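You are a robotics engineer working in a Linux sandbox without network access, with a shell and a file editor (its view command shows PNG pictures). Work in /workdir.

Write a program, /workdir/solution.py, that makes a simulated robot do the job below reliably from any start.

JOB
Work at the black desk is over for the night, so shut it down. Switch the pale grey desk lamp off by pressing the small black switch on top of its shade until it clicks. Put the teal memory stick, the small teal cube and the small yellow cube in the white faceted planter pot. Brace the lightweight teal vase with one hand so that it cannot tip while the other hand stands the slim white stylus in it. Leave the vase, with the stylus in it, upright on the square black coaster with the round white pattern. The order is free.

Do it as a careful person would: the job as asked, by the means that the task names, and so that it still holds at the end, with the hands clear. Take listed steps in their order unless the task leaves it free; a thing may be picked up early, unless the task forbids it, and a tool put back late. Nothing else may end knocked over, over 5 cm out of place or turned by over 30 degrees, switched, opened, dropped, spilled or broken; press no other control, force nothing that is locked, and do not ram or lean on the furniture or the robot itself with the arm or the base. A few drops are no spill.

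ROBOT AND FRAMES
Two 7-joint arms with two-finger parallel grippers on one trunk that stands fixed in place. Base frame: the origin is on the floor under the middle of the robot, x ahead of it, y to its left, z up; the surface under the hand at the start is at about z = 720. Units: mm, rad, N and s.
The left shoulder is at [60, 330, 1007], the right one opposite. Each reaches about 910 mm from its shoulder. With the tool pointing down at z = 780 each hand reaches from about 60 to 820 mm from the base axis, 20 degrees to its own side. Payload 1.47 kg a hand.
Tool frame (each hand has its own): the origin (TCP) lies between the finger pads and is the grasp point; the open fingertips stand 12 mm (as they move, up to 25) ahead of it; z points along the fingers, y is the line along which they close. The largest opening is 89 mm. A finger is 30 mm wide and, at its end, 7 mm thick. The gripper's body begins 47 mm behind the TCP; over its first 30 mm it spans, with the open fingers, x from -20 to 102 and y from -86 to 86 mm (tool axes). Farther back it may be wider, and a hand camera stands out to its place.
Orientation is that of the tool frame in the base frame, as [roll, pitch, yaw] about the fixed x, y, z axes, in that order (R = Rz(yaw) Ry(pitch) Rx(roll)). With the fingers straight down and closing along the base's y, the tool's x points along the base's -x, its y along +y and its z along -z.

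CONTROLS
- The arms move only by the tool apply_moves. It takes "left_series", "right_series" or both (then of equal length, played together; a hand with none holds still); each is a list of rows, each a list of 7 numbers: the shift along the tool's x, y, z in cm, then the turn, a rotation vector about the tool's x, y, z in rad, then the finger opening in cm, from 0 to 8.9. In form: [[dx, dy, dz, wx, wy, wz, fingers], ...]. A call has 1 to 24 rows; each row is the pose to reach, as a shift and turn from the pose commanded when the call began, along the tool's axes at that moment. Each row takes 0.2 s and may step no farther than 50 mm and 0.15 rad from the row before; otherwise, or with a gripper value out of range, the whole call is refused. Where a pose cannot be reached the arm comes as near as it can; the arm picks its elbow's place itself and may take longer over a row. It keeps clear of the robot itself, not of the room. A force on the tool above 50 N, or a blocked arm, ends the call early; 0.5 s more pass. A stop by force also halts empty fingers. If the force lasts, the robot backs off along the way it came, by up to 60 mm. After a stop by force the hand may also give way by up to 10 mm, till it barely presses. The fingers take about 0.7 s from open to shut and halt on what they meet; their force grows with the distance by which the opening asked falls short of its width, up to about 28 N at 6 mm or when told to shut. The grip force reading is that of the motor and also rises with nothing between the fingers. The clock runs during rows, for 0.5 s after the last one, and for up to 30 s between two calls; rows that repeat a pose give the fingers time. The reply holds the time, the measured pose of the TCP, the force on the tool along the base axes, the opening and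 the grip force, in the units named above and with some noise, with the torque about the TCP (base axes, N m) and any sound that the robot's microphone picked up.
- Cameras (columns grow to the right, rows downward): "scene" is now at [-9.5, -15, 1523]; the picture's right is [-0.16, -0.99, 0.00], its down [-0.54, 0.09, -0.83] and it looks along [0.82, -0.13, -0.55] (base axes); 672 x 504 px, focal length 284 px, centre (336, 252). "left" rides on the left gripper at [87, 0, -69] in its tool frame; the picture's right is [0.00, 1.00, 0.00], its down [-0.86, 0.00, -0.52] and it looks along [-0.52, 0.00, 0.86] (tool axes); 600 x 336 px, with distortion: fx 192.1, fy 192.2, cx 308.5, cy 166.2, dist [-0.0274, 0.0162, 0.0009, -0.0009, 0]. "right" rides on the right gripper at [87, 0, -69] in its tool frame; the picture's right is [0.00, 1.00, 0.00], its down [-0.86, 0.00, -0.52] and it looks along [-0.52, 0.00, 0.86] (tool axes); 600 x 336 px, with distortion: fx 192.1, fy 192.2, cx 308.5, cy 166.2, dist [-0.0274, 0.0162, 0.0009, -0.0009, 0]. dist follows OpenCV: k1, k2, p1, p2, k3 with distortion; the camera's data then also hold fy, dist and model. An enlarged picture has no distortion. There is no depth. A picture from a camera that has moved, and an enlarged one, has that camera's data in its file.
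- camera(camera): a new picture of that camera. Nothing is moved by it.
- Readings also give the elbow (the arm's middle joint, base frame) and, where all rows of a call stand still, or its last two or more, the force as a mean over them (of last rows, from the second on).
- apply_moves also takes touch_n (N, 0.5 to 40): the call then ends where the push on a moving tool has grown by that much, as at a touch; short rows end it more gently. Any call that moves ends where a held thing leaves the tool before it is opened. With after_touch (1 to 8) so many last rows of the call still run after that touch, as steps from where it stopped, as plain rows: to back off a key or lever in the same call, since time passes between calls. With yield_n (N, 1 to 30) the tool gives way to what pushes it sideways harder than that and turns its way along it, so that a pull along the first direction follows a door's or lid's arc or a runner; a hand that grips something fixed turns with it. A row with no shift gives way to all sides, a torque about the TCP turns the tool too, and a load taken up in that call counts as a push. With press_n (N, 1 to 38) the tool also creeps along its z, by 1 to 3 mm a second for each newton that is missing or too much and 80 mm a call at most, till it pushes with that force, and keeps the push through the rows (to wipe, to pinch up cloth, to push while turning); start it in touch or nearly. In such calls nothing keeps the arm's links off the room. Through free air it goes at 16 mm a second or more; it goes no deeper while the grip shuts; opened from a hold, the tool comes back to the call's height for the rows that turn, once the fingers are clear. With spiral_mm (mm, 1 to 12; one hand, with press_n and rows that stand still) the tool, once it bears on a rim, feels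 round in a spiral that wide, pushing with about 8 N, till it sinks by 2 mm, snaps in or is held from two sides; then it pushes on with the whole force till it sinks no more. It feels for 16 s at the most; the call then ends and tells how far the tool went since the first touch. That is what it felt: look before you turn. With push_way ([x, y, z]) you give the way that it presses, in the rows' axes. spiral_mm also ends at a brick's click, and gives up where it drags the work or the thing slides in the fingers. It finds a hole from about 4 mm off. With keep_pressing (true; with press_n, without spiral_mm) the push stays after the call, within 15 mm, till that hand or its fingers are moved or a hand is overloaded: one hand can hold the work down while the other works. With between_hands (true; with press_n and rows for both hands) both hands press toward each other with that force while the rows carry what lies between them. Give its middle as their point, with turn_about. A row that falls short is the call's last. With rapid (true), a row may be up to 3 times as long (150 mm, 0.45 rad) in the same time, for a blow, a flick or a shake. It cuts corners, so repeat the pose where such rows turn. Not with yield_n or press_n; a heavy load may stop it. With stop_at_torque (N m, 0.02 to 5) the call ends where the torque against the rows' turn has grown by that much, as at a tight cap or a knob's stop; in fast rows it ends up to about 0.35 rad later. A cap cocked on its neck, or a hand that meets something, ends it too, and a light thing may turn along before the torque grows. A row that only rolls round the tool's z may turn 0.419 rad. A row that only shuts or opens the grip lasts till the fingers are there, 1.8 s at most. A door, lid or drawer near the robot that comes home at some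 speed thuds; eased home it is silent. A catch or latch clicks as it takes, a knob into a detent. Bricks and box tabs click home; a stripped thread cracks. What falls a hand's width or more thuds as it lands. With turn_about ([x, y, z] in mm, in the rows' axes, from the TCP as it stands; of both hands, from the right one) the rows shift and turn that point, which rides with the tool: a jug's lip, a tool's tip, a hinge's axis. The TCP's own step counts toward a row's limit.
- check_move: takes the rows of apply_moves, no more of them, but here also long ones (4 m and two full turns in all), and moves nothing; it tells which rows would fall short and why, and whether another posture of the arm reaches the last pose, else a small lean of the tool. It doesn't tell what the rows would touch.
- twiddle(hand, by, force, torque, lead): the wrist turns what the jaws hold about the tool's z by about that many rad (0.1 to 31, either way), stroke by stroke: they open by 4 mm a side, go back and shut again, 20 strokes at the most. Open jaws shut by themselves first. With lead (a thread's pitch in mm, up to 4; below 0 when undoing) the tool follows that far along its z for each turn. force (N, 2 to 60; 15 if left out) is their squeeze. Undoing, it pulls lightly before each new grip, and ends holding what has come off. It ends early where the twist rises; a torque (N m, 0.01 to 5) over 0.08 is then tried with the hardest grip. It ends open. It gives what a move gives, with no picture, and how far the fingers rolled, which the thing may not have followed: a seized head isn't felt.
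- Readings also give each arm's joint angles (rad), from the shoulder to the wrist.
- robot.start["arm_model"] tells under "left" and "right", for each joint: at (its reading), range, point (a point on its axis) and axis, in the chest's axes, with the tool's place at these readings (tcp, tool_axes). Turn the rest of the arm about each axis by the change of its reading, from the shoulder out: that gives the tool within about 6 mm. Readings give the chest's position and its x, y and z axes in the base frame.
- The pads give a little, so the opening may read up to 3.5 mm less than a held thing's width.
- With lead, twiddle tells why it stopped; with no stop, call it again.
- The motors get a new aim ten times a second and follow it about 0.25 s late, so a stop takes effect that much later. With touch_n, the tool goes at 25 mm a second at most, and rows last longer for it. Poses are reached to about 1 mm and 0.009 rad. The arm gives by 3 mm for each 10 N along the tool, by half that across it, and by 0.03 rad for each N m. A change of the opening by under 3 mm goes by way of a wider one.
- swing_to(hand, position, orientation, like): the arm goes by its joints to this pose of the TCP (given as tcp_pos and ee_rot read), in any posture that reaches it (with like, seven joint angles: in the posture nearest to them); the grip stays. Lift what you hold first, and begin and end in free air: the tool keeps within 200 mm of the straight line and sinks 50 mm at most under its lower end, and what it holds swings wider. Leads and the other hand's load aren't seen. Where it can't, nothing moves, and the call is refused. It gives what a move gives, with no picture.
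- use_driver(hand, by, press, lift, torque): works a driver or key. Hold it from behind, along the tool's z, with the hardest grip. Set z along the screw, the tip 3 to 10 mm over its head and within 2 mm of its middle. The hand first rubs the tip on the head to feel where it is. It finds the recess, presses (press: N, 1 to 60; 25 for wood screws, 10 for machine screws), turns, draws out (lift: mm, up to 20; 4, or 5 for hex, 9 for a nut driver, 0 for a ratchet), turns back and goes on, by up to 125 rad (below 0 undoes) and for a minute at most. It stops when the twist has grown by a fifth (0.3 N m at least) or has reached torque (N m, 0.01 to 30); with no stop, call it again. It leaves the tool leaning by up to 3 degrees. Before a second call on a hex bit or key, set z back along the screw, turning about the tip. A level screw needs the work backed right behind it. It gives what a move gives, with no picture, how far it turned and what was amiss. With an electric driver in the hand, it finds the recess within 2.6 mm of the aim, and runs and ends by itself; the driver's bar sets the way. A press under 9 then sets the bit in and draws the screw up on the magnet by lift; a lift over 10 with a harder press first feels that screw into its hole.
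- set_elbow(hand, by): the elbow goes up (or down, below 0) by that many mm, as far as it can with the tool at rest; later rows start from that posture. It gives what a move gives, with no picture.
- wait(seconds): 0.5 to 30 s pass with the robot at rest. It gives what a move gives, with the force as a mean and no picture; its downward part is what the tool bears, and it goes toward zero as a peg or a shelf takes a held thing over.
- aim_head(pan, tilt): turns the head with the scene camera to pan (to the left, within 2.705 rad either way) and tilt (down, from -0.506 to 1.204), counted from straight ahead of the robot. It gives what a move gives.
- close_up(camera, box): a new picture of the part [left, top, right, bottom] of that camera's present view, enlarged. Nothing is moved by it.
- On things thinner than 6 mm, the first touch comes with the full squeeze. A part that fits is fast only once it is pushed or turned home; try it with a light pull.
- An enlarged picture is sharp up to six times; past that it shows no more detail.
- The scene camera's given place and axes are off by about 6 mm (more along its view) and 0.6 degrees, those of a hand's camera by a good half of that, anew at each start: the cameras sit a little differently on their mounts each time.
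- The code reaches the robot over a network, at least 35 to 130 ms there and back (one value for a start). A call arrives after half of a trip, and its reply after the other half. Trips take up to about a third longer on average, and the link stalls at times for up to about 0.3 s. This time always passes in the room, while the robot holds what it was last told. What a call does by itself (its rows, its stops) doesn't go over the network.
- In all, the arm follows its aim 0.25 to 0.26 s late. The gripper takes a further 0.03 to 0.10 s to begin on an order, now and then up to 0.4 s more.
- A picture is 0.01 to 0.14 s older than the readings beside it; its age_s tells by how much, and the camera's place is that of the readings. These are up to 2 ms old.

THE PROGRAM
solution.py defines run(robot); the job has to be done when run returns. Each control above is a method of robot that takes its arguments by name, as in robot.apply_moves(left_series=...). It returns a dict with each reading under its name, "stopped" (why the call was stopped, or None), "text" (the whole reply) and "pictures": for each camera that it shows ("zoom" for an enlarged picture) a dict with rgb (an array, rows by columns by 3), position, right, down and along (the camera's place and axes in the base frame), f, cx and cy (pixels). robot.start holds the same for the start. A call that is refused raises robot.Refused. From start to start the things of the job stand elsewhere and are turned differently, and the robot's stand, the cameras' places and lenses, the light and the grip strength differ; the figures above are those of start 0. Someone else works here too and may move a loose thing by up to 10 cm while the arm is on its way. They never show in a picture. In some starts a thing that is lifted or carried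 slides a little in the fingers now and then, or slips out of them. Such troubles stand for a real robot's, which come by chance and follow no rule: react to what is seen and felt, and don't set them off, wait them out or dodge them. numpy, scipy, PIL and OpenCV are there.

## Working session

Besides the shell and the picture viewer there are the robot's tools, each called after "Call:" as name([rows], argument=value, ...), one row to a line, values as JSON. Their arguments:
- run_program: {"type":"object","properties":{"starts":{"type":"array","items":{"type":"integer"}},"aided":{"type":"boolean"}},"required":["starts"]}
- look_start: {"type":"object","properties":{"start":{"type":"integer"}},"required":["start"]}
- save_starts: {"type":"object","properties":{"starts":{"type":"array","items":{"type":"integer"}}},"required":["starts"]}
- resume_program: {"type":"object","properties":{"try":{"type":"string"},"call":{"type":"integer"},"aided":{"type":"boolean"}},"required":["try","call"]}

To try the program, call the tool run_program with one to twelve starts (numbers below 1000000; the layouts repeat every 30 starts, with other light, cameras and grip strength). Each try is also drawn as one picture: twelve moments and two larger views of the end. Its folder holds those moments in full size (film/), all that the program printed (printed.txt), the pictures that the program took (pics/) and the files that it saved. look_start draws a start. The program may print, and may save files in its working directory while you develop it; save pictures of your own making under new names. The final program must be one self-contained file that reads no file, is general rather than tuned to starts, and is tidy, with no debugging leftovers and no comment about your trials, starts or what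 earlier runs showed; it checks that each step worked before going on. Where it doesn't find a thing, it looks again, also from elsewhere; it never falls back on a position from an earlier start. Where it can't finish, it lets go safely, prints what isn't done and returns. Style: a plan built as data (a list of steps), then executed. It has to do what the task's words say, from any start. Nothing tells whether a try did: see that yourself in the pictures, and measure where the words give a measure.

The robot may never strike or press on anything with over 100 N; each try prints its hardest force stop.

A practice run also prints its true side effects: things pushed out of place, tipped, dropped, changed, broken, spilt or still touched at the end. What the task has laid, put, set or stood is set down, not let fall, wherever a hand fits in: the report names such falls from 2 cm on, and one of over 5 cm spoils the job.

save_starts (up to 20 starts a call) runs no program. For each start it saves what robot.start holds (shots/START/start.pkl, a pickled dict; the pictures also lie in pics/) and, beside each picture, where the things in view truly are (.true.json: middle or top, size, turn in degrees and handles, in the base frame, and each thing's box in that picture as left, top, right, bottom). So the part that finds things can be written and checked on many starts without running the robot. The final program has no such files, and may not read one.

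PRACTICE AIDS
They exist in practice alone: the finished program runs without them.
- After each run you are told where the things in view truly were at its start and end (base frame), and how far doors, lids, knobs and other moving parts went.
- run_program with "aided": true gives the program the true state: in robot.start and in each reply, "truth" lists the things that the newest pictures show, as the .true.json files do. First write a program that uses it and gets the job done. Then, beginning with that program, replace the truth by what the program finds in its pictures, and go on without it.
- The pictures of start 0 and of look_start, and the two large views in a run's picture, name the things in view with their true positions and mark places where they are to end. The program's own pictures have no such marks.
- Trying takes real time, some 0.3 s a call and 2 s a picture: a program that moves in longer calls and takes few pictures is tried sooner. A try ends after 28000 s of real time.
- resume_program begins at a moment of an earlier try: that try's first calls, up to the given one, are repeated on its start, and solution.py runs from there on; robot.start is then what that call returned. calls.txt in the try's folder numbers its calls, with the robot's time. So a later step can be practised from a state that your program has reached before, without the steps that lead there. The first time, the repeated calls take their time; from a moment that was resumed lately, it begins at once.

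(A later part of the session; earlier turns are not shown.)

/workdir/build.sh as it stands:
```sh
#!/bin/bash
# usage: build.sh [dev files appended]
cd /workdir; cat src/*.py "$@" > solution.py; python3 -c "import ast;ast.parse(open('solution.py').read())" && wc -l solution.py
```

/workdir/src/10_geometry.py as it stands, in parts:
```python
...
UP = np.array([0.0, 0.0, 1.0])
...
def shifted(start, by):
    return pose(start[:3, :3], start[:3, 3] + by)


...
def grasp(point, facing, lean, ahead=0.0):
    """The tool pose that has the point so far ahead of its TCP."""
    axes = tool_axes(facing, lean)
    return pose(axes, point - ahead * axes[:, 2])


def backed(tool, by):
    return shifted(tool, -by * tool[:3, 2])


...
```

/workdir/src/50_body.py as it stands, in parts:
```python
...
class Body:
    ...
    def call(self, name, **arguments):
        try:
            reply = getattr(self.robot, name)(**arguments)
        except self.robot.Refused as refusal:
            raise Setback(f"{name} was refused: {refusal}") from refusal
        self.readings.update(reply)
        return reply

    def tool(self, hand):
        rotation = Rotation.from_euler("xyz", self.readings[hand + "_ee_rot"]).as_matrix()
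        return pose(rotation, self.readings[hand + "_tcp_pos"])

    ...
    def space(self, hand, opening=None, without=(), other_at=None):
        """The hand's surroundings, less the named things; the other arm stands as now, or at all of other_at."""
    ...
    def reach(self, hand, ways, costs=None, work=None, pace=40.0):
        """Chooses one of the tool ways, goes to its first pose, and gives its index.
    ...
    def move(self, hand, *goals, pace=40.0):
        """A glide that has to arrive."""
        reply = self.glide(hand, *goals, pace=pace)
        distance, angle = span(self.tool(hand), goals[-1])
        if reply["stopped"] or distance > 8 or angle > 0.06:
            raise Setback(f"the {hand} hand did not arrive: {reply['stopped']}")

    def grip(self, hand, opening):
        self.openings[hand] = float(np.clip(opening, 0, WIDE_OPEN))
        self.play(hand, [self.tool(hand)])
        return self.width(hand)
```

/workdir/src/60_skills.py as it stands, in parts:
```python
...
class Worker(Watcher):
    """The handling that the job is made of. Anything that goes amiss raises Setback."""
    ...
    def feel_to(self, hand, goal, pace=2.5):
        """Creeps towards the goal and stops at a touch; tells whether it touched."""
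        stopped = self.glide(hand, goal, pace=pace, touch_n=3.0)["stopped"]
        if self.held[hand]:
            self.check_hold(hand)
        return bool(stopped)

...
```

```bash
cd /workdir; cut -c1-260 runs/008_start0/printed.txt | grep -v '^  File\|^    [~s]' | head -150; cat /tmp/offA.txt | cut -c1-250
```

```text
cubes ['teal cube', 'yellow cube']
desk [ 280. -395.    0.]
== switch_lamp_off
  [1] t=6.2 (0+12s) apply r24 [616.6, -253.5, 1441.1] F=[0.4, -0.7, 0.2] w=89.2 q=[0.6, -0.1, -0.3, 1.3, -0.6, 1.0, 0.1]  
  [2] t=7.6 (0+4s) apply r4 [635.5, -233.3, 1453.6] F=[-0.3, -0.8, 0.1] w=89.2 q=[0.6, -0.1, -0.3, 1.5, -0.7, 0.6, 0.7]  
  [3] camera right pic 1
  [4] t=10.2 (1+5s) apply r6 [676.4, -284.9, 1445.8] F=[0.6, -0.7, 0.1] w=89.2 q=[0.5, 0.0, -0.6, 1.3, 0.8, 0.7, -0.8]  
  [5] camera right pic 2
  [6] t=12.7 (1+5s) apply r6 [722.6, -262.5, 1458.5] F=[-0.5, -0.7, -0.7] w=0.1 q=[0.5, 0.1, -0.5, 1.4, 2.1, 0.6, -2.0]  
  [7] camera right pic 3
  [8] t=14.0 (0+3s) apply r3 [728.6, -258.7, 1437.1] F=[-0.6, 0.1, 0.6] w=0.1 q=[0.4, 0.1, -0.5, 1.4, 2.2, 0.6, -2.0]  
  [9] t=17.4 (0+12s) apply r20 [733.1, -257.1, 1430.3] F=[-0.7, -0.3, 1.7] w=0.1 q=[0.4, 0.1, -0.5, 1.4, 2.2, 0.6, -2.1] stopped in row 14 (right hand): the force on the tool changed by as much as was asked; the commanded pose now  ['heard: click']
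  [10] t=18.8 (0+6s) apply r4 [729.9, -259.2, 1438.8] F=[0.6, 0.1, -0.8] w=0.1 q=[0.4, 0.1, -0.5, 1.4, 2.2, 0.6, -2.0]  
  [11] t=20.0 (0+6s) apply r3 [721.2, -264.0, 1459.3] F=[0.4, -0.6, -0.3] w=0.1 q=[0.4, 0.1, -0.5, 1.4, 2.1, 0.6, -2.0]  
  [12] camera right pic 4
== park right
  [13] t=25.4 (1+10s) apply r19 [329.3, -330.8, 1232.3] F=[-0.7, -0.3, 0.4] w=55.2 q=[0.3, -0.2, -0.5, 1.4, 0.3, 2.3, -2.5]  
  [14] close_up scene pic 5
== stow teal cube
== pick teal cube
  [15] t=29.1 (1+7s) apply r11 [300.5, -162.8, 827.4] F=[0.3, -0.2, 0.0] w=55.2 q=[0.5, -0.4, 0.1, 2.8, 0.0, 0.7, -2.1]  
  [16] camera right pic 6
  [17] t=30.6 (0+3s) apply r4 [304.9, -165.5, 770.5] F=[0.3, -0.1, 0.1] w=40.4 q=[0.5, -0.1, 0.1, 2.9, 0.0, 0.4, -2.1]  
  [18] t=32.6 (0+6s) apply r7 [302.5, -163.2, 756.0] F=[-0.6, 0.4, -0.8] w=40.4 q=[0.5, -0.1, 0.1, 2.9, 0.0, 0.3, -2.1]  
  [19] t=33.8 (0+4s) apply r1 [302.3, -163.6, 756.0] F=[-0.01, -0.09, 0.21] w=22.1 q=[0.5, -0.1, 0.1, 2.9, 0.0, 0.3, -2.1]  
  [20] t=35.0 (0+4s) apply r3 [301.8, -163.5, 789.4] F=[-0.4, 0.0, -0.3] w=22.1 q=[0.5, -0.2, 0.1, 2.9, 0.0, 0.5, -2.1]  
  [21] t=39.9 (1+15s) apply r18 [622.9, -110.3, 847.6] F=[-1.0, -0.7, 0.6] w=22.1 q=[0.5, 0.6, -0.1, 1.6, 0.1, 1.0, -0.0]  
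  [22] camera right pic 7
     in hand [ 0.3 -0.3 27.6] thought [-0.  -0.6 25. ] 1
  [23] t=41.2 (0+7s) apply r3 [653.2, -99.0, 831.7] F=[0.2, -0.4, -0.1] w=22.1 q=[0.5, 0.7, -0.1, 1.4, 0.1, 1.0, -0.0]  
  [24] t=46.6 (0+24s) apply r24 [653.1, -98.7, 784.5] F=[-0.3, 1.1, -0.8] w=22.1 q=[0.4, 0.8, -0.1, 1.5, 0.1, 0.9, -0.0]  
  [25] t=49.2 (0+16s) apply r10 [654.3, -98.0, 765.4] F=[-0.7, -0.2, -0.1] w=22.1 q=[0.5, 0.8, -0.1, 1.4, 0.1, 0.9, -0.0]  
  [26] t=50.2 (0+3s) apply r1 [654.2, -98.1, 765.3] F=[-0.1, 0.07, 0.03] w=28.7 q=[0.5, 0.8, -0.1, 1.4, 0.1, 0.9, -0.0]  
  [27] t=53.4 (0+13s) apply r12 [620.1, -109.9, 846.5] F=[0.4, -0.1, -0.6] w=28.7 q=[0.5, 0.6, -0.1, 1.6, 0.1, 1.0, -0.0]  
  [28] camera right pic 8
     {'name': 'test cube', 'centre': [654.0, -99.0, 735.0], 'size': [22.0, 22.0, 22.0], 'yaw': 110.0, 'tilt': 0, 'foot_top_z': [724.0, 746.0]} [654.0, -98.0, 752.0]
== stow yellow cube
== pick yellow cube
  [29] t=56.1 (1+9s) apply r4 [538.9, -99.8, 829.6] F=[-0.4, -0.8, -0.1] w=54.6 q=[0.6, 0.4, -0.2, 2.0, 0.1, 0.8, 0.5]  
  [30] camera right pic 9
  [31] t=57.6 (0+3s) apply r4 [539.5, -99.1, 771.6] F=[-0.1, -0.7, 0.5] w=39.9 q=[0.6, 0.5, -0.2, 2.0, 0.1, 0.7, 0.4]  
  [32] t=59.6 (0+9s) apply r7 [539.4, -98.0, 755.5] F=[0.2, 0.0, -0.8] w=39.9 q=[0.6, 0.5, -0.2, 2.0, 0.1, 0.6, 0.4]  
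  [33] t=60.6 (0+8s) apply r1 [539.6, -97.9, 755.5] F=[0.08, 0.23, 0.03] w=22.0 q=[0.6, 0.5, -0.2, 2.0, 0.1, 0.6, 0.4]  
  [34] t=61.8 (0+8s) apply r3 [538.3, -99.0, 791.0] F=[0.1, 0.1, 0.1] w=22.0 q=[0.6, 0.5, -0.2, 2.0, 0.1, 0.7, 0.4]  
  [35] t=64.2 (1+10s) apply r4 [621.9, -111.6, 846.3] F=[0.5, -0.9, -0.5] w=22.0 q=[0.5, 0.6, -0.1, 1.6, 0.1, 1.0, -0.0]  
  [36] camera right pic 10
     in hand [-0.1  0.4 23.3] thought [-0.5  1.1 24.5] 1
  [37] t=65.5 (0+7s) apply r3 [654.7, -97.3, 831.8] F=[0.4, -0.1, -0.8] w=22.0 q=[0.5, 0.7, -0.1, 1.4, 0.1, 1.0, -0.0]  
  [38] t=70.9 (0+23s) apply r24 [654.1, -97.7, 784.4] F=[0.4, -0.4, -0.2] w=22.0 q=[0.4, 0.8, -0.1, 1.4, 0.1, 0.9, -0.0]  
  [39] t=72.3 (0+10s) apply r10 [654.9, -97.5, 780.9] F=[-0.5, -0.3, 0.8] w=22.0 q=[0.4, 0.8, -0.1, 1.4, 0.1, 0.9, -0.0] stopped in row 4 (right hand): the force on the tool changed by as much as was asked; the commanded pose now l 
  [40] t=73.5 (0+9s) apply r1 [654.8, -97.5, 780.9] F=[0.04, -0.02, 0.11] w=28.8 q=[0.4, 0.8, -0.1, 1.4, 0.1, 0.9, -0.0]  
  [41] t=76.2 (0+18s) apply r10 [621.3, -109.3, 845.3] F=[-0.4, -1.2, -0.5] w=28.8 q=[0.5, 0.6, -0.1, 1.6, 0.1, 1.0, -0.0]  
  [42] camera right pic 11
     {'name': 'test cube', 'centre': [654.0, -98.0, 757.0], 'size': [22.0, 22.0, 22.0], 'yaw': -70.0, 'tilt': 0, 'foot_top_z': [746.0, 768.0]} [654.0, -98.0, 752.0]
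== stow memory stick
== pick memory stick
  [43] t=81.1 (1+23s) apply r17 [425.3, -111.5, 818.9] F=[0.2, 0.2, 0.0] w=55.0 q=[0.7, 0.1, -0.1, 2.4, 0.0, 0.6, 2.3]  
  [44] camera right pic 12
  [45] t=82.6 (0+4s) apply r4 [424.5, -110.9, 763.3] F=[-0.4, -0.3, 0.3] w=36.1 q=[0.6, 0.2, -0.1, 2.4, 0.1, 0.5, 2.3]  
  [46] t=85.4 (0+7s) apply r9 [425.4, -111.3, 744.6] F=[0.5, 0.1, 0.3] w=36.1 q=[0.7, 0.3, -0.1, 2.4, 0.1, 0.4, 2.3] stopped in row 9 (right hand): the force on the tool changed by as much as was asked; the commanded pose now l 
  [47] t=86.2 (0+3s) apply r1 [426.0, -111.0, 745.7] F=[0.1, -0.1, 0.4] w=36.1 q=[0.7, 0.3, -0.1, 2.4, 0.1, 0.4, 2.3]  
  [48] t=87.2 (0+3s) apply r1 [426.0, -111.0, 745.6] F=[-0.04, 0.08, 0.04] w=18.0 q=[0.7, 0.3, -0.1, 2.4, 0.1, 0.4, 2.3]  
  [49] t=88.4 (0+6s) apply r3 [423.7, -110.8, 780.2] F=[1.0, -0.4, 0.3] w=18.0 q=[0.7, 0.2, -0.1, 2.4, 0.0, 0.5, 2.3]  
  [50] t=93.4 (1+17s) apply r17 [621.5, -110.7, 846.9] F=[-0.1, 0.3, 0.5] w=18.0 q=[0.3, 0.6, 0.1, 1.6, -0.1, 1.0, 0.1]  
  [51] camera right pic 13
     in hand [ 0.3  0.5 22.9] thought [ 0.1  1.1 21.6] 0
  [52] t=94.7 (0+7s) apply r3 [652.8, -98.0, 832.8] F=[-0.5, -0.4, 0.4] w=18.0 q=[0.3, 0.7, 0.1, 1.4, -0.1, 1.0, 0.1]  
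  [53] t=99.8 (0+21s) apply r24 [654.4, -98.4, 794.5] F=[-0.5, -0.1, 0.7] w=18.0 q=[0.3, 0.8, 0.1, 1.4, -0.1, 0.9, 0.1] stopped in row 22 (right hand): the force on the tool changed by as much as was asked; the commanded pose now  
  [54] t=100.8 (0+8s) apply r1 [653.3, -98.2, 794.5] F=[0.04, -0.08, 0.41] w=24.6 q=[0.3, 0.8, 0.1, 1.4, -0.1, 0.9, 0.1]  
  [55] t=103.2 (0+9s) apply r9 [619.6, -110.5, 844.1] F=[-0.5, -0.2, -0.1] w=24.6 q=[0.3, 0.6, 0.1, 1.6, -0.1, 1.0, 0.1]  
  [56] camera right pic 14
     {'name': 'memory stick', 'centre': [654.0, -98.0, 772.0], 'size': [53.0, 18.0, 8.0], 'yaw': 20.0, 'tilt': 0, 'foot_top_z': [768.0, 776.0]} [654.0, -98.0, 752.0]
== stand_stylus
== carry_vase [ 475. -110.  720.]
  [57] t=111.4 (6+31s) apply r7 [513.0, -312.8, 893.0] F=[0.3, -0.2, 0.5] w=88.7 q=[0.1, -0.2, -0.1, 2.7, -0.2, 0.1, 0.2]  
  [58] camera right pic 15
  [59] t=113.5 (0+4s) apply r6 [549.8, -316.1, 826.6] F=[0.6, 0.3, -0.5] w=88.7 q=[0.1, 0.2, -0.2, 2.6, -0.3, -0.1, 0.3]  
  [60] t=115.6 (0+8s) apply r1 [550.3, -316.1, 831.2] F=[-0.6, 0.3, 3.38] w=57.0 q=[0.1, 0.1, -0.1, 2.6, -0.3, -0.1, 0.3]  
      MOVED printed vase [551.0, -315.0, 780.0] -> [554.0, -316.0, 780.0]
  [61] t=117.1 (0+8s) apply r2 [549.8, -314.6, 842.2] F=[1.1, 1.2, 4.1] w=45.8 q=[0.1, 0.1, -0.2, 2.6, -0.3, -0.1, 0.3]  
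  [62] t=120.2 (0+19s) apply r12 [475.4, -111.1, 844.0] F=[-0.9, -0.7, 4.2] w=44.1 q=[1.0, 0.1, -0.5, 2.5, -1.0, 0.2, 1.5]  
  [63] t=121.3 (0+8s) apply r12 [474.8, -110.6, 845.5] F=[0.1, -1.7, 3.9] w=42.5 q=[1.0, 0.0, -0.5, 2.5, -1.1, 0.2, 1.5] stopped in row 3 (right hand): the force on the tool changed by as much as was asked; the commanded pose now l 
  [64] t=122.9 (0+6s) apply r1 [474.9, -110.4, 845.2] F=[0.03, -0.08, 0.91] w=88.9 q=[1.0, 0.1, -0.5, 2.5, -1.1, 0.2, 1.5]  
  [65] t=124.5 (0+4s) apply r5 [437.3, -110.3, 907.6] F=[0.1, -0.8, -0.6] w=88.9 q=[1.0, -0.3, -0.4, 2.6, -0.9, 0.5, 1.3]  
  [66] camera right pic 16
== pick stylus
  [67] t=128.9 (1+8s) apply r14 [397.5, -291.7, 822.1] F=[0.9, -0.3, -0.2] w=55.0 q=[0.8, -0.2, -0.7, 2.7, -0.2, 0.6, 2.0]  
  [68] camera right pic 17
  [69] t=130.6 (0+4s) apply r5 [399.1, -289.4, 760.2] F=[0.8, 0.5, -0.1] w=26.8 q=[0.9, 0.1, -0.7, 2.7, 0.1, 0.4, 1.8]  
  [70] t=133.0 (0+7s) apply r7 [398.8, -290.4, 745.1] F=[0.4, -0.1, -0.2] w=26.8 q=[0.8, 0.1, -0.7, 2.7, 0.3, 0.3, 1.6] stopped in row 7 (right hand): the force on the tool changed by as much as was asked; the commanded pose now l 
  [71] t=133.8 (0+3s) apply r1 [398.5, -290.6, 746.1] F=[0.5, -0.1, -0.6] w=26.8 q=[0.8, 0.1, -0.7, 2.7, 0.3, 0.3, 1.6]  
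  [72] t=134.8 (0+3s) apply r1 [399.0, -290.7, 746.1] F=[0.34, -0.48, -0.13] w=8.4 q=[0.8, 0.1, -0.7, 2.7, 0.3, 0.3, 1.6]  
  [73] t=136.0 (0+4s) apply r3 [397.3, -290.2, 779.5] F=[0.3, 0.2, -0.1] w=8.4 q=[0.9, -0.0, -0.8, 2.7, -0.1, 0.5, 1.9]  
  [74] t=142.8 (1+17s) apply r24 [481.4, -149.1, 997.8] F=[0.0, 0.2, 0.1] w=8.4 q=[1.0, 0.0, -1.1, 2.4, 1.4, 1.4, -1.8]  
  [75] t=144.4 (0+4s) apply r5 [487.1, -132.1, 1013.1] F=[-1.0, -0.7, 0.4] w=8.4 q=[1.0, 0.1, -1.1, 2.4, 1.7, 1.6, -2.5]  
  [76] t=150.7 (1+13s) apply l24 [374.3, 40.1, 991.9] F=[-0.1, 0.3, 0.0] w=88.9 q=[1.2, 0.3, 0.1, 2.1, -1.2, 1.9, 1.1]  
  [77] t=154.0 (0+7s) apply l13 [411.6, -109.3, 819.8] F=[0.4, 0.4, 0.4] w=88.9 q=[1.3, 0.7, 0.1, 2.1, -1.8, 1.5, 2.8]  
  [78] camera left pic 18
  [79] t=155.9 (0+5s) apply l6 [486.7, -110.1, 814.9] F=[-0.6, -1.7, 0.0] w=88.9 q=[1.2, 0.8, -0.0, 1.9, -1.9, 1.4, 2.8]  
  [80] t=157.6 (0+7s) apply l1 [486.7, -110.4, 817.6] F=[-0.59, -0.05, 2.62] w=62.5 q=[1.2, 0.8, -0.0, 2.0, -1.9, 1.4, 2.8]  
== lower_stylus [-144.    0.   22.] [-1. -0.  0.]
  [81] camera left pic 19
     {'name': 'stylus', 'centre': [491.0, -110.0, 952.0], 'size': [166.0, 9.0, 9.0], 'yaw': 143.0, 'tilt': 90, 'foot_top_z': [869.0, 1035.0]} tip [-144.3    0.2   22.2] -> [-143.9   -1.    22.7]
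  [82] t=158.7 (0+6s) apply r2 [489.3, -132.6, 998.0] F=[-0.5, -0.5, 0.0] w=8.4 q=[1.0, 0.2, -1.1, 2.4, 1.7, 1.7, -2.5]  
  [83] t=161.8 (0+16s) apply r12 [487.5, -134.0, 963.5] F=[0.0, -0.2, -0.3] w=8.4 q=[0.9, 0.4, -1.0, 2.4, 1.8, 1.8, -2.6]  
  [84] t=166.0 (0+23s) apply r18 [488.7, -134.1, 878.1] F=[0.4, -0.1, -0.1] w=8.4 q=[0.7, 0.7, -0.9, 2.4, 1.9, 2.0, -2.7]  
  [85] t=168.5 (0+12s) apply r11 [488.5, -132.7, 868.2] F=[0.4, -0.2, 0.6] w=8.4 q=[0.7, 0.7, -0.9, 2.4, 1.9, 2.0, -2.7] stopped in row 10 (right hand): the force on the tool changed by as much as was asked; the commanded pose now  
  [86] t=169.7 (0+4s) apply r1 [488.6, -133.8, 868.2] F=[0.09, 0.1, 0.22] w=28.4 q=[0.7, 0.7, -0.9, 2.4, 1.9, 2.0, -2.7]  
  [87] t=171.1 (0+6s) apply r4 [481.1, -172.7, 869.6] F=[-0.3, 0.2, -0.3] w=28.4 q=[0.6, 0.7, -0.9, 2.3, 1.8, 2.1, -2.8]  
  [88] t=172.3 (0+3s) apply l1 [487.4, -110.4, 818.1] F=[-0.33, 0.05, 0.75] w=88.6 q=[1.2, 0.8, -0.0, 2.0, -1.9, 1.4, 2.8]  
  [89] t=173.9 (0+3s) apply l5 [413.3, -111.1, 820.9] F=[0.0, 0.6, 0.5] w=88.6 q=[1.3, 0.7, 0.1, 2.0, -1.8, 1.5, 2.8]  
  [90] camera left pic 20
     {'name': 'stylus', 'centre': [485.0, -110.0, 807.0], 'size': [166.0, 9.0, 9.0], 'yaw': -12.0, 'tilt': 92, 'foot_top_z': [724.0, 890.0]} {'name': 'printed vase', 'centre': [491.0, -111.0, 780.0], 'size': [84.0, 82.0, 120.0], 'yaw': -168.0, 'tilt': 0, 'foot
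== park left
  [91] t=178.8 (1+7s) apply l17 [329.3, 331.2, 1049.6] F=[-0.8, 0.2, 0.2] w=54.8 q=[0.9, -0.5, -0.3, 2.3, -0.6, 1.8, 2.4]  
== carry_vase [ 640. -210.  724.]
  [92] t=182.4 (2+6s) apply r3 [477.5, -180.8, 852.1] F=[0.1, 0.4, -0.4] w=88.8 q=[1.0, 0.6, -1.2, 2.4, 1.7, 1.7, -2.6]  
  [93] camera right pic 21
  [94] t=184.4 (0+3s) apply r6 [491.3, -114.1, 824.6] F=[-1.0, 0.8, 0.3] w=88.8 q=[1.0, 0.6, -1.0, 2.4, 1.9, 1.6, -2.6]  
  [95] t=186.1 (0+6s) apply r1 [492.2, -113.8, 827.0] F=[-0.26, 0.4, 4.35] w=56.3 q=[1.0, 0.6, -1.0, 2.4, 1.9, 1.6, -2.6]  
      MOVED stylus [485.0, -110.0, 807.0] -> [499.0, -111.0, 807.0]
  [96] t=187.8 (0+8s) apply r3 [490.5, -113.9, 843.7] F=[-0.2, 2.3, 6.6] w=39.7 q=[1.1, 0.6, -1.1, 2.4, 1.8, 1.6, -2.6]  
      MOVED stylus [499.0, -111.0, 807.0] -> [490.0, -117.0, 807.0]
  [97] t=189.2 (0+8s) apply r4 [520.7, -172.0, 844.4] F=[-0.9, 1.7, 3.5] w=39.1 q=[1.0, 0.6, -1.1, 2.4, 1.9, 1.5, -2.6]  
      MOVED stylus [490.0, -117.0, 807.0] -> [520.0, -182.0, 807.0]
  [98] camera right pic 22
  [99] t=191.3 (0+12s) apply r7 [642.0, -211.1, 851.7] F=[-1.1, 2.3, 12.9] w=35.4 q=[1.0, 0.7, -1.0, 2.3, 2.4, 1.2, -2.3]  
      MOVED stylus [521.0, -182.0, 807.0] -> [633.0, -213.0, 809.0]
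      MOVED coaster [640.0, -210.0, 722.0] -> [679.0, -212.0, 722.0]
  [100] t=192.5 (0+6s) apply r15 [640.7, -214.4, 841.1] F=[-0.3, 0.2, -0.7] w=0.2 q=[1.0, 0.7, -1.0, 2.3, 2.4, 1.2, -2.4] stopped in row 3 (right hand): the held thing left the tool; the commanded pose is now the measured one 
      MOVED stylus [633.0, -213.0, 809.0] -> [613.0, -226.0, 733.0]
Traceback (most recent call last):
<run_path>.Setback: the vase slipped out of the right hand
1 ok sim 188 cpu 29 calls 107 swings 1 {'gap': 19.0, 'lead': 6.3, 'strain': 0.3} short 0 ['[ 320. -235.  720.]'] []
2 ok sim 150 cpu 21 calls 92 swings 0 {'gap': 5.0, 'lead': -12.9, 'strain': 0.1} short 0 [] []
3 ok sim 161 cpu 37 calls 104 swings 3 {'gap': 10.1, 'lead': -8.2, 'strain': 0.9} short 0 ['[ 440. -180.  720.]'] []
4 ok sim 177 cpu 22 calls 104 swings 0 {'gap': 17.1, 'lead': -24.2, 'strain': 0.0} short 0 ['[335. -10. 720.]'] []
solution.py:452: UserWarning: Gimbal lock detected. Setting third angle to zero since it is not possible to uniquely determine all angles.
  reply = getattr(self.robot, name)(**arguments)
5 ok sim 165 cpu 28 calls 102 swings 0 {'gap': 14.8, 'lead': -9.6, 'strain': 0.1} short 0 ['[ 370. -145.  720.]'] []
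6 Setback('the right arm has no room for it') run stand_stylus pick approach reach sim 110 cpu 17 calls 67 swings 0 {'gap': 32.6, 'lead': 50.9, 'strain': 0.0} short 0 [] []
7 ok sim 152 cpu 24 calls 93 swings 1 {'gap': 12.2, 'lead': 12.9, 'strain': 0.3} short 0 [] []
8 ok sim 156 cpu 32 calls 94 swings 1 {'gap': 19.5, 'lead': 25.8, 'strain': 0.2} short 0 [] []
9 ok sim 167 cpu 23 calls 103 swings 0 {'gap': 22.0, 'lead': 17.5, 'strain': 0.2} short 0 ['[320. -60. 720.]'] []
10 Setback('the right arm finds no free way') run stand_stylus reach sim 120 cpu 25 calls 73 swings 1 {'gap': 25.5, 'lead': 20.5, 'strain': 0.2} short 0 [] []
11 Setback('the right arm finds no free way') run stand_stylus reach sim 119 cpu 21 calls 73 swings 0 {'gap': 13.3, 'lead': -17.8, 'strain': 0.0} short 0 [] []
12 ok sim 164 cpu 29 calls 103 swings 0 {'gap': 14.6, 'lead': -7.5, 'strain': 0.0} short 0 ['[370. -10. 720.]'] []
13 Setback('the right arm has no room for it') run stow approach reach sim 30 cpu 6 calls 20 swings 0 {'gap': 42.7, 'lead': 99.0, 'strain': 0.0} short 0 [] []
14 ok sim 150 cpu 26 calls 92 swings 0 {'gap': 9.9, 'lead': -14.0, 'strain': 0.3} short 0 [] []
15 ok sim 172 cpu 26 calls 103 swings 0 {'gap': 11.4, 'lead': 13.0, 'strain': 0.1} short 0 ['[370.  45. 720.]'] []
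16 Setback('the right arm finds no free way') run stand_stylus reach sim 115 cpu 20 calls 73 swings 0 {'gap': 10.5, 'lead': -12.2, 'strain': 0.1} short 0 [] []
17 Setback('the right arm has no room for it') run stow pick approach reach sim 68 cpu 9 calls 42 swings 0 {'gap': 24.1, 'lead': 11.4, 'strain': 0.0} short 0 [] []
18 ok sim 181 cpu 21 calls 104 swings 0 {'gap': 21.8, 'lead': 30.5, 'strain': 0.0} short 0 ['[320.  45. 720.]'] []
19 ok sim 179 cpu 21 calls 102 swings 0 {'gap': 11.0, 'lead': 4.0, 'strain': 0.0} short 0 ['[370.  95. 720.]'] []
20 Setback('the right arm finds no free way') run stand_stylus reach sim 98 cpu 14 calls 62 swings 0 {'gap': 16.7, 'lead': 28.5, 'strain': 0.0} short 0 [] []
21 ok sim 181 cpu 29 calls 106 swings 1 {'gap': 9.8, 'lead': -9.9, 'strain': 0.8} short 0 ['[ 405. -320.  720.]'] []
22 ok sim 167 cpu 27 calls 103 swings 0 {'gap': 2.2, 'lead': -13.8, 'strain': 0.3} short 0 ['[ 355. -370.  720.]'] []
23 ok sim 188 cpu 25 calls 106 swings 1 {'gap': 6.0, 'lead': -16.8, 'strain': 0.2} short 0 ['[285. -45. 720.]'] []
24 ok sim 171 cpu 22 calls 102 swings 0 {'gap': 16.6, 'lead': 3.6, 'strain': 0.1} short 0 ['[370.  45. 720.]'] []
25 ok sim 160 cpu 19 calls 94 swings 0 {'gap': 23.1, 'lead': 9.0, 'strain': 0.2} short 0 [] []
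26 Setback('the right arm finds no free way') run stand_stylus bring_vase_to_hand carry_vase approach reach sim 91 cpu 16 calls 56 swings 0 {'gap': 9.8, 'lead': -0.1, 'strain': 0.1} short 0 [] []
27 ok sim 183 cpu 24 calls 106 swings 0 {'gap': 8.5, 'lead': 14.7, 'strain': 0.0} short 0 ['[285. -45. 720.]'] []
28 ok sim 189 cpu 27 calls 106 swings 0 {'gap': 19.9, 'lead': 15.2, 'strain': 0.8} short 0 ['[390. -60. 720.]'] []
29 Setback('the right arm finds no free way') run switch_lamp_off find_switch reach sim 0 cpu 0 calls 0 swings 0 {} short 0 [] []
```

View /workdir/runs/008_start0/film.png

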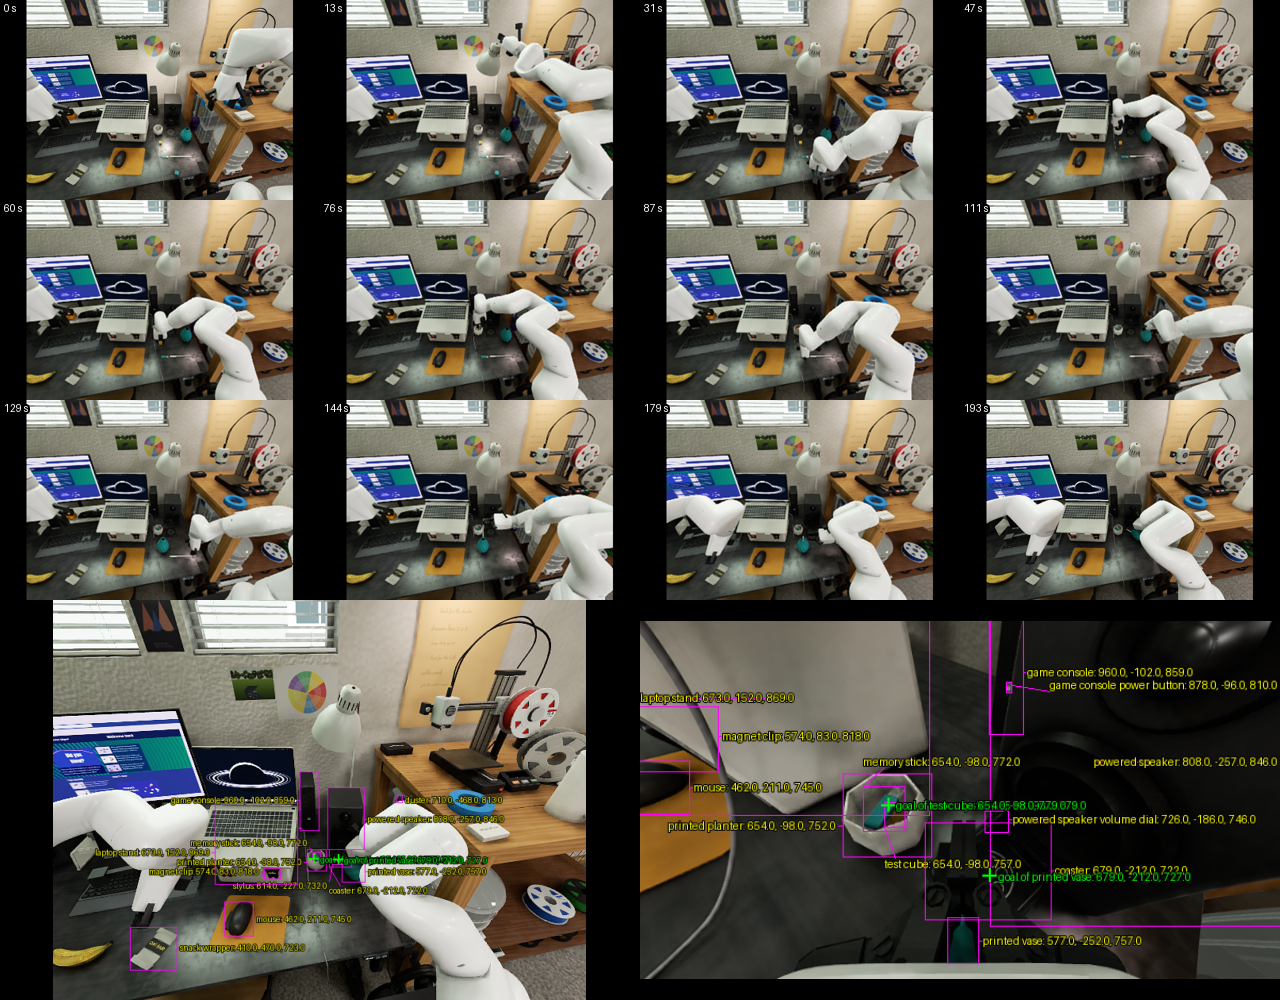

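```bash
cd /workdir && cat > dev/p4.py <<'E'

def run(robot):
    b=Worker(robot); b.find_desk(); b.survey(); V=b.things['vase'].foot
    vase=lambda: print('      ',[t for t in b.readings.get('truth',[]) if 'vase' in t['name']])
    lean=radians(65); ways=[]
    for az in (-30,-20,-10,0):
        t=grasp(V+UP*86,radians(az),lean,3); ways.append([backed(t,75),t,shifted(t,-UP*32)])
    w=ways[b.reach('right',ways,work=b.space('right',without=['vase']))]
    b.move('right',w[1],pace=15)
    for dz,dy in ((0,0),(10,0),(20,0),(30,0)):
        b.move('right',shifted(w[1],-UP*dz),pace=5); vase()
        b.grip('right',0); b.call('wait',seconds=.6); vase(); b.grip('right',89)
    b.move('right',shifted(w[1],UP*5),shifted(w[1],UP*5+w[1][:3,1]*7),pace=8)
    b.move('right',shifted(w[1],-UP*24+w[1][:3,1]*7),pace=5); vase()
    b.grip('right',0); vase(); b.move('right',shifted(b.tool('right'),UP*18),pace=8); b.call('wait',seconds=1); vase(); b.call('camera',camera='right')
    b.feel_to('right',shifted(b.tool('right'),-UP*24),2); b.grip('right',89); vase(); b.move('right',w[0],pace=15); vase()
E
./build.sh dev/p_log.py dev/p_truth.py dev/p4.py
```

```text
1126 solution.py
```

Call:
run_program(starts=[0], aided=true)

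```text
start 0: the program ran to its end; ended at 42 s after 29 calls; force stops 0; side effects: none; picture: runs/009_start0/film.png
truly, at the start (base frame, mm): memory stick middle [425.0, -111.0, 724.0], turned -102.0 degrees; printed planter middle [654.0, -98.0, 752.0], turned 104.0 degrees; test cube middle [302.0, -164.0, 731.0], turned -117.0 degrees; test cube middle [539.0, -99.0, 731.0], turned -95.0 degrees; printed vase middle [551.0, -315.0, 780.0], turned -164.0 degrees; stylus middle [407.0, -230.0, 724.0], turned 81.0 degrees; coaster middle [640.0, -210.0, 722.0], turned -90.0 degrees; nozzle box middle [398.0, -575.0, 1074.0], turned -86.0 degrees; masking tape roll middle [525.0, -615.0, 1080.0], turned -90.0 degrees
truly, at the end (base frame, mm): memory stick middle [425.0, -111.0, 724.0], turned -102.0 degrees; printed planter middle [654.0, -98.0, 752.0], turned 104.0 degrees; test cube middle [302.0, -164.0, 731.0], turned -117.0 degrees; test cube middle [539.0, -99.0, 731.0], turned -95.0 degrees; printed vase middle [552.0, -322.0, 780.0], turned -166.0 degrees; stylus middle [408.0, -230.0, 724.0], turned 81.0 degrees; coaster middle [640.0, -210.0, 722.0], turned -90.0 degrees; desk up button middle [276.0, -264.0, 688.0], slid to -0.0 (shut 0.0, open 2.0); desk down button middle [276.0, -242.0, 688.0], slid to -0.0 (shut 0.0, open 2.0); powered speaker volume dial middle [726.0, -186.0, 746.0], turned to 0.0 degrees (shut 0.0, open 210.0); duster middle [710.0, -468.0, 813.0], turned -90.0 degrees; powered speaker middle [808.0, -257.0, 846.0], turned -102.0 degrees; nozzle box middle [398.0, -575.0, 1074.0], turned -86.0 degrees; magnet clip middle [574.0, 83.0, 818.0], turned -102.0 degrees; headphones middle [346.0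, -250.0, 513.0], turned -90.0 degrees; masking tape roll middle [525.0, -615.0, 1080.0], turned -90.0 degrees
truly, parts that move: desk up button slides from 0 (shut) to 2 (open) mm: -0 at the start, -0 to -0 on the way, -0 at the end; desk down button slides from 0 (shut) to 2 (open) mm: -0 at the start, -0 to -0 on the way, -0 at the end; powered speaker volume dial turns from 0 (shut) to 210 (open) degrees: 0 at the start, 0 to 0 on the way, 0 at the end
 w=83.7 q=[0.8, 0.9, -0.5, 2.6, 0.6, -1.1, 0.5]  
       [{'name': 'printed vase', 'centre': [553.0, -316.0, 780.0], 'size': [84.0, 82.0, 120.0], 'yaw': -164.0, 'tilt': 0, 'foot_top_z': [720.0, 840.0]}]
  [20] t=28.3 (0+3s) apply r1 [548.4, -313.9, 777.5] F=[0.04, 0.18, 0.14] w=88.7 q=[0.8, 0.9, -0.5, 2.6, 0.6, -1.1, 0.5]  
  [21] t=30.1 (0+4s) apply r6 [545.5, -320.5, 812.8] F=[-0.3, 0.3, 1.0] w=88.7 q=[0.9, 0.8, -0.5, 2.6, 0.6, -1.0, 0.4]  
  [22] t=31.9 (0+5s) apply r6 [546.1, -321.0, 783.6] F=[0.0, 0.5, -0.5] w=88.7 q=[0.8, 0.9, -0.5, 2.6, 0.6, -1.1, 0.5]  
      MOVED printed vase [553.0, -316.0, 780.0] -> [552.0, -320.0, 780.0]
       [{'name': 'printed vase', 'centre': [552.0, -320.0, 780.0], 'size': [84.0, 82.0, 120.0], 'yaw': -164.0, 'tilt': 0, 'foot_top_z': [720.0, 840.0]}]
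  [23] t=33.4 (0+5s) apply r1 [546.0, -321.0, 783.8] F=[-0.01, 0.15, 0.42] w=83.4 q=[0.8, 0.9, -0.5, 2.6, 0.6, -1.1, 0.5]  
      MOVED printed vase [552.0, -320.0, 780.0] -> [552.0, -323.0, 780.0]
       [{'name': 'printed vase', 'centre': [552.0, -323.0, 780.0], 'size': [84.0, 82.0, 120.0], 'yaw': -166.0, 'tilt': 0, 'foot_top_z': [720.0, 840.0]}]
  [24] t=34.6 (0+4s) apply r3 [545.6, -320.9, 800.2] F=[-0.1, 0.4, -1.5] w=83.4 q=[0.8, 0.8, -0.5, 2.6, 0.6, -1.1, 0.5]  
      MOVED printed vase [552.0, -323.0, 780.0] -> [552.0, -323.0, 797.0]
  [25] t=36.2 (0+2s) wait r0 [545.7, -321.0, 800.0] F=[-0.14, -0.04, -0.46] w=83.4 q=[0.8, 0.8, -0.5, 2.6, 0.6, -1.1, 0.5]  
       [{'name': 'printed vase', 'centre': [552.0, -323.0, 796.0], 'size': [84.0, 82.0, 120.0], 'yaw': -166.0, 'tilt': 0, 'foot_top_z': [736.0, 856.0]}]
  [26] camera right pic 2
  [27] t=39.1 (0+6s) apply r12 [546.4, -320.5, 783.8] F=[0.3, 0.2, 0.7] w=83.4 q=[0.8, 0.9, -0.5, 2.6, 0.6, -1.1, 0.5] stopped in row 11 (right hand): the force on the tool changed by as much as was asked; the commanded pose now  
      MOVED printed vase [552.0, -323.0, 796.0] -> [553.0, -322.0, 780.0]
  [28] t=40.3 (0+4s) apply r1 [546.4, -320.5, 783.8] F=[0.0, 0.15, 0.08] w=88.9 q=[0.8, 0.9, -0.5, 2.6, 0.6, -1.1, 0.5]  
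       [{'name': 'printed vase', 'centre': [552.0, -322.0, 780.0], 'size': [84.0, 82.0, 120.0], 'yaw': -166.0, 'tilt': 0, 'foot_top_z': [720.0, 840.0]}]
  [29] t=42.1 (0+2s) apply r6 [484.0, -290.9, 838.2] F=[-0.3, 0.3, 0.6] w=88.9 q=[1.0, 0.6, -0.4, 2.8, 0.8, -1.1, 0.4]  
       [{'name': 'printed vase', 'centre': [552.0, -322.0, 780.0], 'size': [84.0, 82.0, 120.0], 'yaw': -166.0, 'tilt': 0, 'foot_top_z': [720.0, 840.0]}]
```

```bash
cd /workdir; cut -c1-200 runs/009_start0/printed.txt | sed "s/'name': 'printed vase', //; s/'size': .84.0, 82.0, 120.0., //"
```

```text
cubes ['teal cube', 'yellow cube']
desk [ 280. -395.    0.]
  [1] close_up scene pic 1
  [2] t=6.3 (1+11s) apply r24 [464.9, -295.0, 879.1] F=[0.4, -0.6, 0.5] w=89.2 q=[0.9, 0.1, -0.7, 3.0, 0.2, -0.9, -0.2]  
  [3] t=7.7 (0+4s) apply r4 [485.6, -291.2, 839.3] F=[-0.3, -0.3, 0.0] w=89.2 q=[1.0, 0.6, -0.4, 2.8, 0.8, -1.1, 0.4]  
  [4] t=9.3 (0+4s) apply r5 [548.9, -314.3, 807.2] F=[-0.7, -0.7, 0.1] w=89.2 q=[0.9, 0.8, -0.5, 2.6, 0.6, -1.0, 0.4]  
  [5] t=10.1 (0+2s) apply r1 [547.7, -314.3, 807.4] F=[0.8, 0.5, -0.2] w=89.2 q=[0.9, 0.8, -0.5, 2.6, 0.6, -1.0, 0.4]  
       [{'centre': [551.0, -315.0, 780.0], 'yaw': -164.0, 'tilt': 0, 'foot_top_z': [720.0, 840.0]}]
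  [6] t=11.6 (0+5s) apply r1 [547.7, -314.2, 807.6] F=[-0.07, -0.09, 1.86] w=73.4 q=[0.9, 0.8, -0.5, 2.6, 0.6, -1.0, 0.4]  
  [7] t=12.8 (0+8s) wait r0 [547.7, -314.2, 807.6] F=[-0.06, 0.03, 2.63] w=73.4 q=[0.9, 0.8, -0.5, 2.6, 0.6, -1.0, 0.4]  
       [{'centre': [551.0, -316.0, 780.0], 'yaw': -164.0, 'tilt': 0, 'foot_top_z': [720.0, 840.0]}]
  [8] t=13.8 (0+3s) apply r1 [547.7, -314.2, 806.6] F=[-0.15, -0.37, 0.49] w=88.8 q=[0.9, 0.8, -0.5, 2.6, 0.6, -1.0, 0.4]  
  [9] t=14.8 (0+2s) apply r2 [547.6, -313.3, 797.3] F=[-0.2, 0.3, 0.4] w=88.8 q=[0.9, 0.8, -0.5, 2.6, 0.6, -1.1, 0.5]  
       [{'centre': [551.0, -316.0, 780.0], 'yaw': -164.0, 'tilt': 0, 'foot_top_z': [720.0, 840.0]}]
  [10] t=16.3 (0+5s) apply r1 [548.6, -314.2, 797.1] F=[-0.23, 0.11, 0.3] w=78.6 q=[0.9, 0.8, -0.5, 2.6, 0.6, -1.1, 0.5]  
  [11] t=17.5 (0+5s) wait r0 [548.6, -314.1, 797.1] F=[0.09, -0.27, 0.03] w=78.6 q=[0.9, 0.8, -0.5, 2.6, 0.6, -1.1, 0.5]  
       [{'centre': [553.0, -316.0, 780.0], 'yaw': -164.0, 'tilt': 0, 'foot_top_z': [720.0, 840.0]}]
  [12] t=18.5 (0+5s) apply r1 [548.6, -314.1, 797.1] F=[0.12, -0.08, 0.05] w=88.7 q=[0.9, 0.8, -0.5, 2.6, 0.6, -1.1, 0.5]  
  [13] t=19.5 (0+2s) apply r2 [548.3, -313.8, 788.5] F=[-0.5, 0.2, 0.3] w=88.7 q=[0.9, 0.9, -0.5, 2.6, 0.6, -1.1, 0.5]  
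       [{'centre': [552.0, -316.0, 780.0], 'yaw': -164.0, 'tilt': 0, 'foot_top_z': [720.0, 840.0]}]
  [14] t=21.0 (0+5s) apply r1 [548.3, -313.8, 788.5] F=[-0.02, -0.08, 1.47] w=82.2 q=[0.9, 0.9, -0.5, 2.6, 0.6, -1.1, 0.5]  
  [15] t=22.2 (0+6s) wait r0 [548.3, -313.8, 788.5] F=[-0.1, 0.25, 2.87] w=82.2 q=[0.9, 0.9, -0.5, 2.6, 0.6, -1.1, 0.5]  
       [{'centre': [553.0, -316.0, 780.0], 'yaw': -164.0, 'tilt': 0, 'foot_top_z': [720.0, 840.0]}]
  [16] t=23.2 (0+3s) apply r1 [548.2, -313.9, 787.1] F=[0.08, 0.3, 0.95] w=88.7 q=[0.9, 0.9, -0.5, 2.6, 0.6, -1.1, 0.5]  
  [17] t=24.2 (0+4s) apply r2 [548.4, -314.0, 777.4] F=[0.3, 0.8, 0.2] w=88.7 q=[0.8, 0.9, -0.5, 2.6, 0.6, -1.1, 0.5]  
       [{'centre': [553.0, -316.0, 780.0], 'yaw': -164.0, 'tilt': 0, 'foot_top_z': [720.0, 840.0]}]
  [18] t=25.7 (0+5s) apply r1 [548.4, -313.9, 777.5] F=[-0.18, -0.24, 0.33] w=83.7 q=[0.8, 0.9, -0.5, 2.6, 0.6, -1.1, 0.5]  
  [19] t=26.9 (0+4s) wait r0 [548.4, -313.9, 777.5] F=[-0.1, 0.25, -0.06] w=83.7 q=[0.8, 0.9, -0.5, 2.6, 0.6, -1.1, 0.5]  
       [{'centre': [553.0, -316.0, 780.0], 'yaw': -164.0, 'tilt': 0, 'foot_top_z': [720.0, 840.0]}]
  [20] t=28.3 (0+3s) apply r1 [548.4, -313.9, 777.5] F=[0.04, 0.18, 0.14] w=88.7 q=[0.8, 0.9, -0.5, 2.6, 0.6, -1.1, 0.5]  
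  [21] t=30.1 (0+4s) apply r6 [545.5, -320.5, 812.8] F=[-0.3, 0.3, 1.0] w=88.7 q=[0.9, 0.8, -0.5, 2.6, 0.6, -1.0, 0.4]  
  [22] t=31.9 (0+5s) apply r6 [546.1, -321.0, 783.6] F=[0.0, 0.5, -0.5] w=88.7 q=[0.8, 0.9, -0.5, 2.6, 0.6, -1.1, 0.5]  
      MOVED printed vase [553.0, -316.0, 780.0] -> [552.0, -320.0, 780.0]
       [{'centre': [552.0, -320.0, 780.0], 'yaw': -164.0, 'tilt': 0, 'foot_top_z': [720.0, 840.0]}]
  [23] t=33.4 (0+5s) apply r1 [546.0, -321.0, 783.8] F=[-0.01, 0.15, 0.42] w=83.4 q=[0.8, 0.9, -0.5, 2.6, 0.6, -1.1, 0.5]  
      MOVED printed vase [552.0, -320.0, 780.0] -> [552.0, -323.0, 780.0]
       [{'centre': [552.0, -323.0, 780.0], 'yaw': -166.0, 'tilt': 0, 'foot_top_z': [720.0, 840.0]}]
  [24] t=34.6 (0+4s) apply r3 [545.6, -320.9, 800.2] F=[-0.1, 0.4, -1.5] w=83.4 q=[0.8, 0.8, -0.5, 2.6, 0.6, -1.1, 0.5]  
      MOVED printed vase [552.0, -323.0, 780.0] -> [552.0, -323.0, 797.0]
  [25] t=36.2 (0+2s) wait r0 [545.7, -321.0, 800.0] F=[-0.14, -0.04, -0.46] w=83.4 q=[0.8, 0.8, -0.5, 2.6, 0.6, -1.1, 0.5]  
       [{'centre': [552.0, -323.0, 796.0], 'yaw': -166.0, 'tilt': 0, 'foot_top_z': [736.0, 856.0]}]
  [26] camera right pic 2
  [27] t=39.1 (0+6s) apply r12 [546.4, -320.5, 783.8] F=[0.3, 0.2, 0.7] w=83.4 q=[0.8, 0.9, -0.5, 2.6, 0.6, -1.1, 0.5] stopped in row 11 (right hand): the force on the tool changed by as much as was a
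      MOVED printed vase [552.0, -323.0, 796.0] -> [553.0, -322.0, 780.0]
  [28] t=40.3 (0+4s) apply r1 [546.4, -320.5, 783.8] F=[0.0, 0.15, 0.08] w=88.9 q=[0.8, 0.9, -0.5, 2.6, 0.6, -1.1, 0.5]  
       [{'centre': [552.0, -322.0, 780.0], 'yaw': -166.0, 'tilt': 0, 'foot_top_z': [720.0, 840.0]}]
  [29] t=42.1 (0+2s) apply r6 [484.0, -290.9, 838.2] F=[-0.3, 0.3, 0.6] w=88.9 q=[1.0, 0.6, -0.4, 2.8, 0.8, -1.1, 0.4]  
       [{'centre': [552.0, -322.0, 780.0], 'yaw': -166.0, 'tilt': 0, 'foot_top_z': [720.0, 840.0]}]
```

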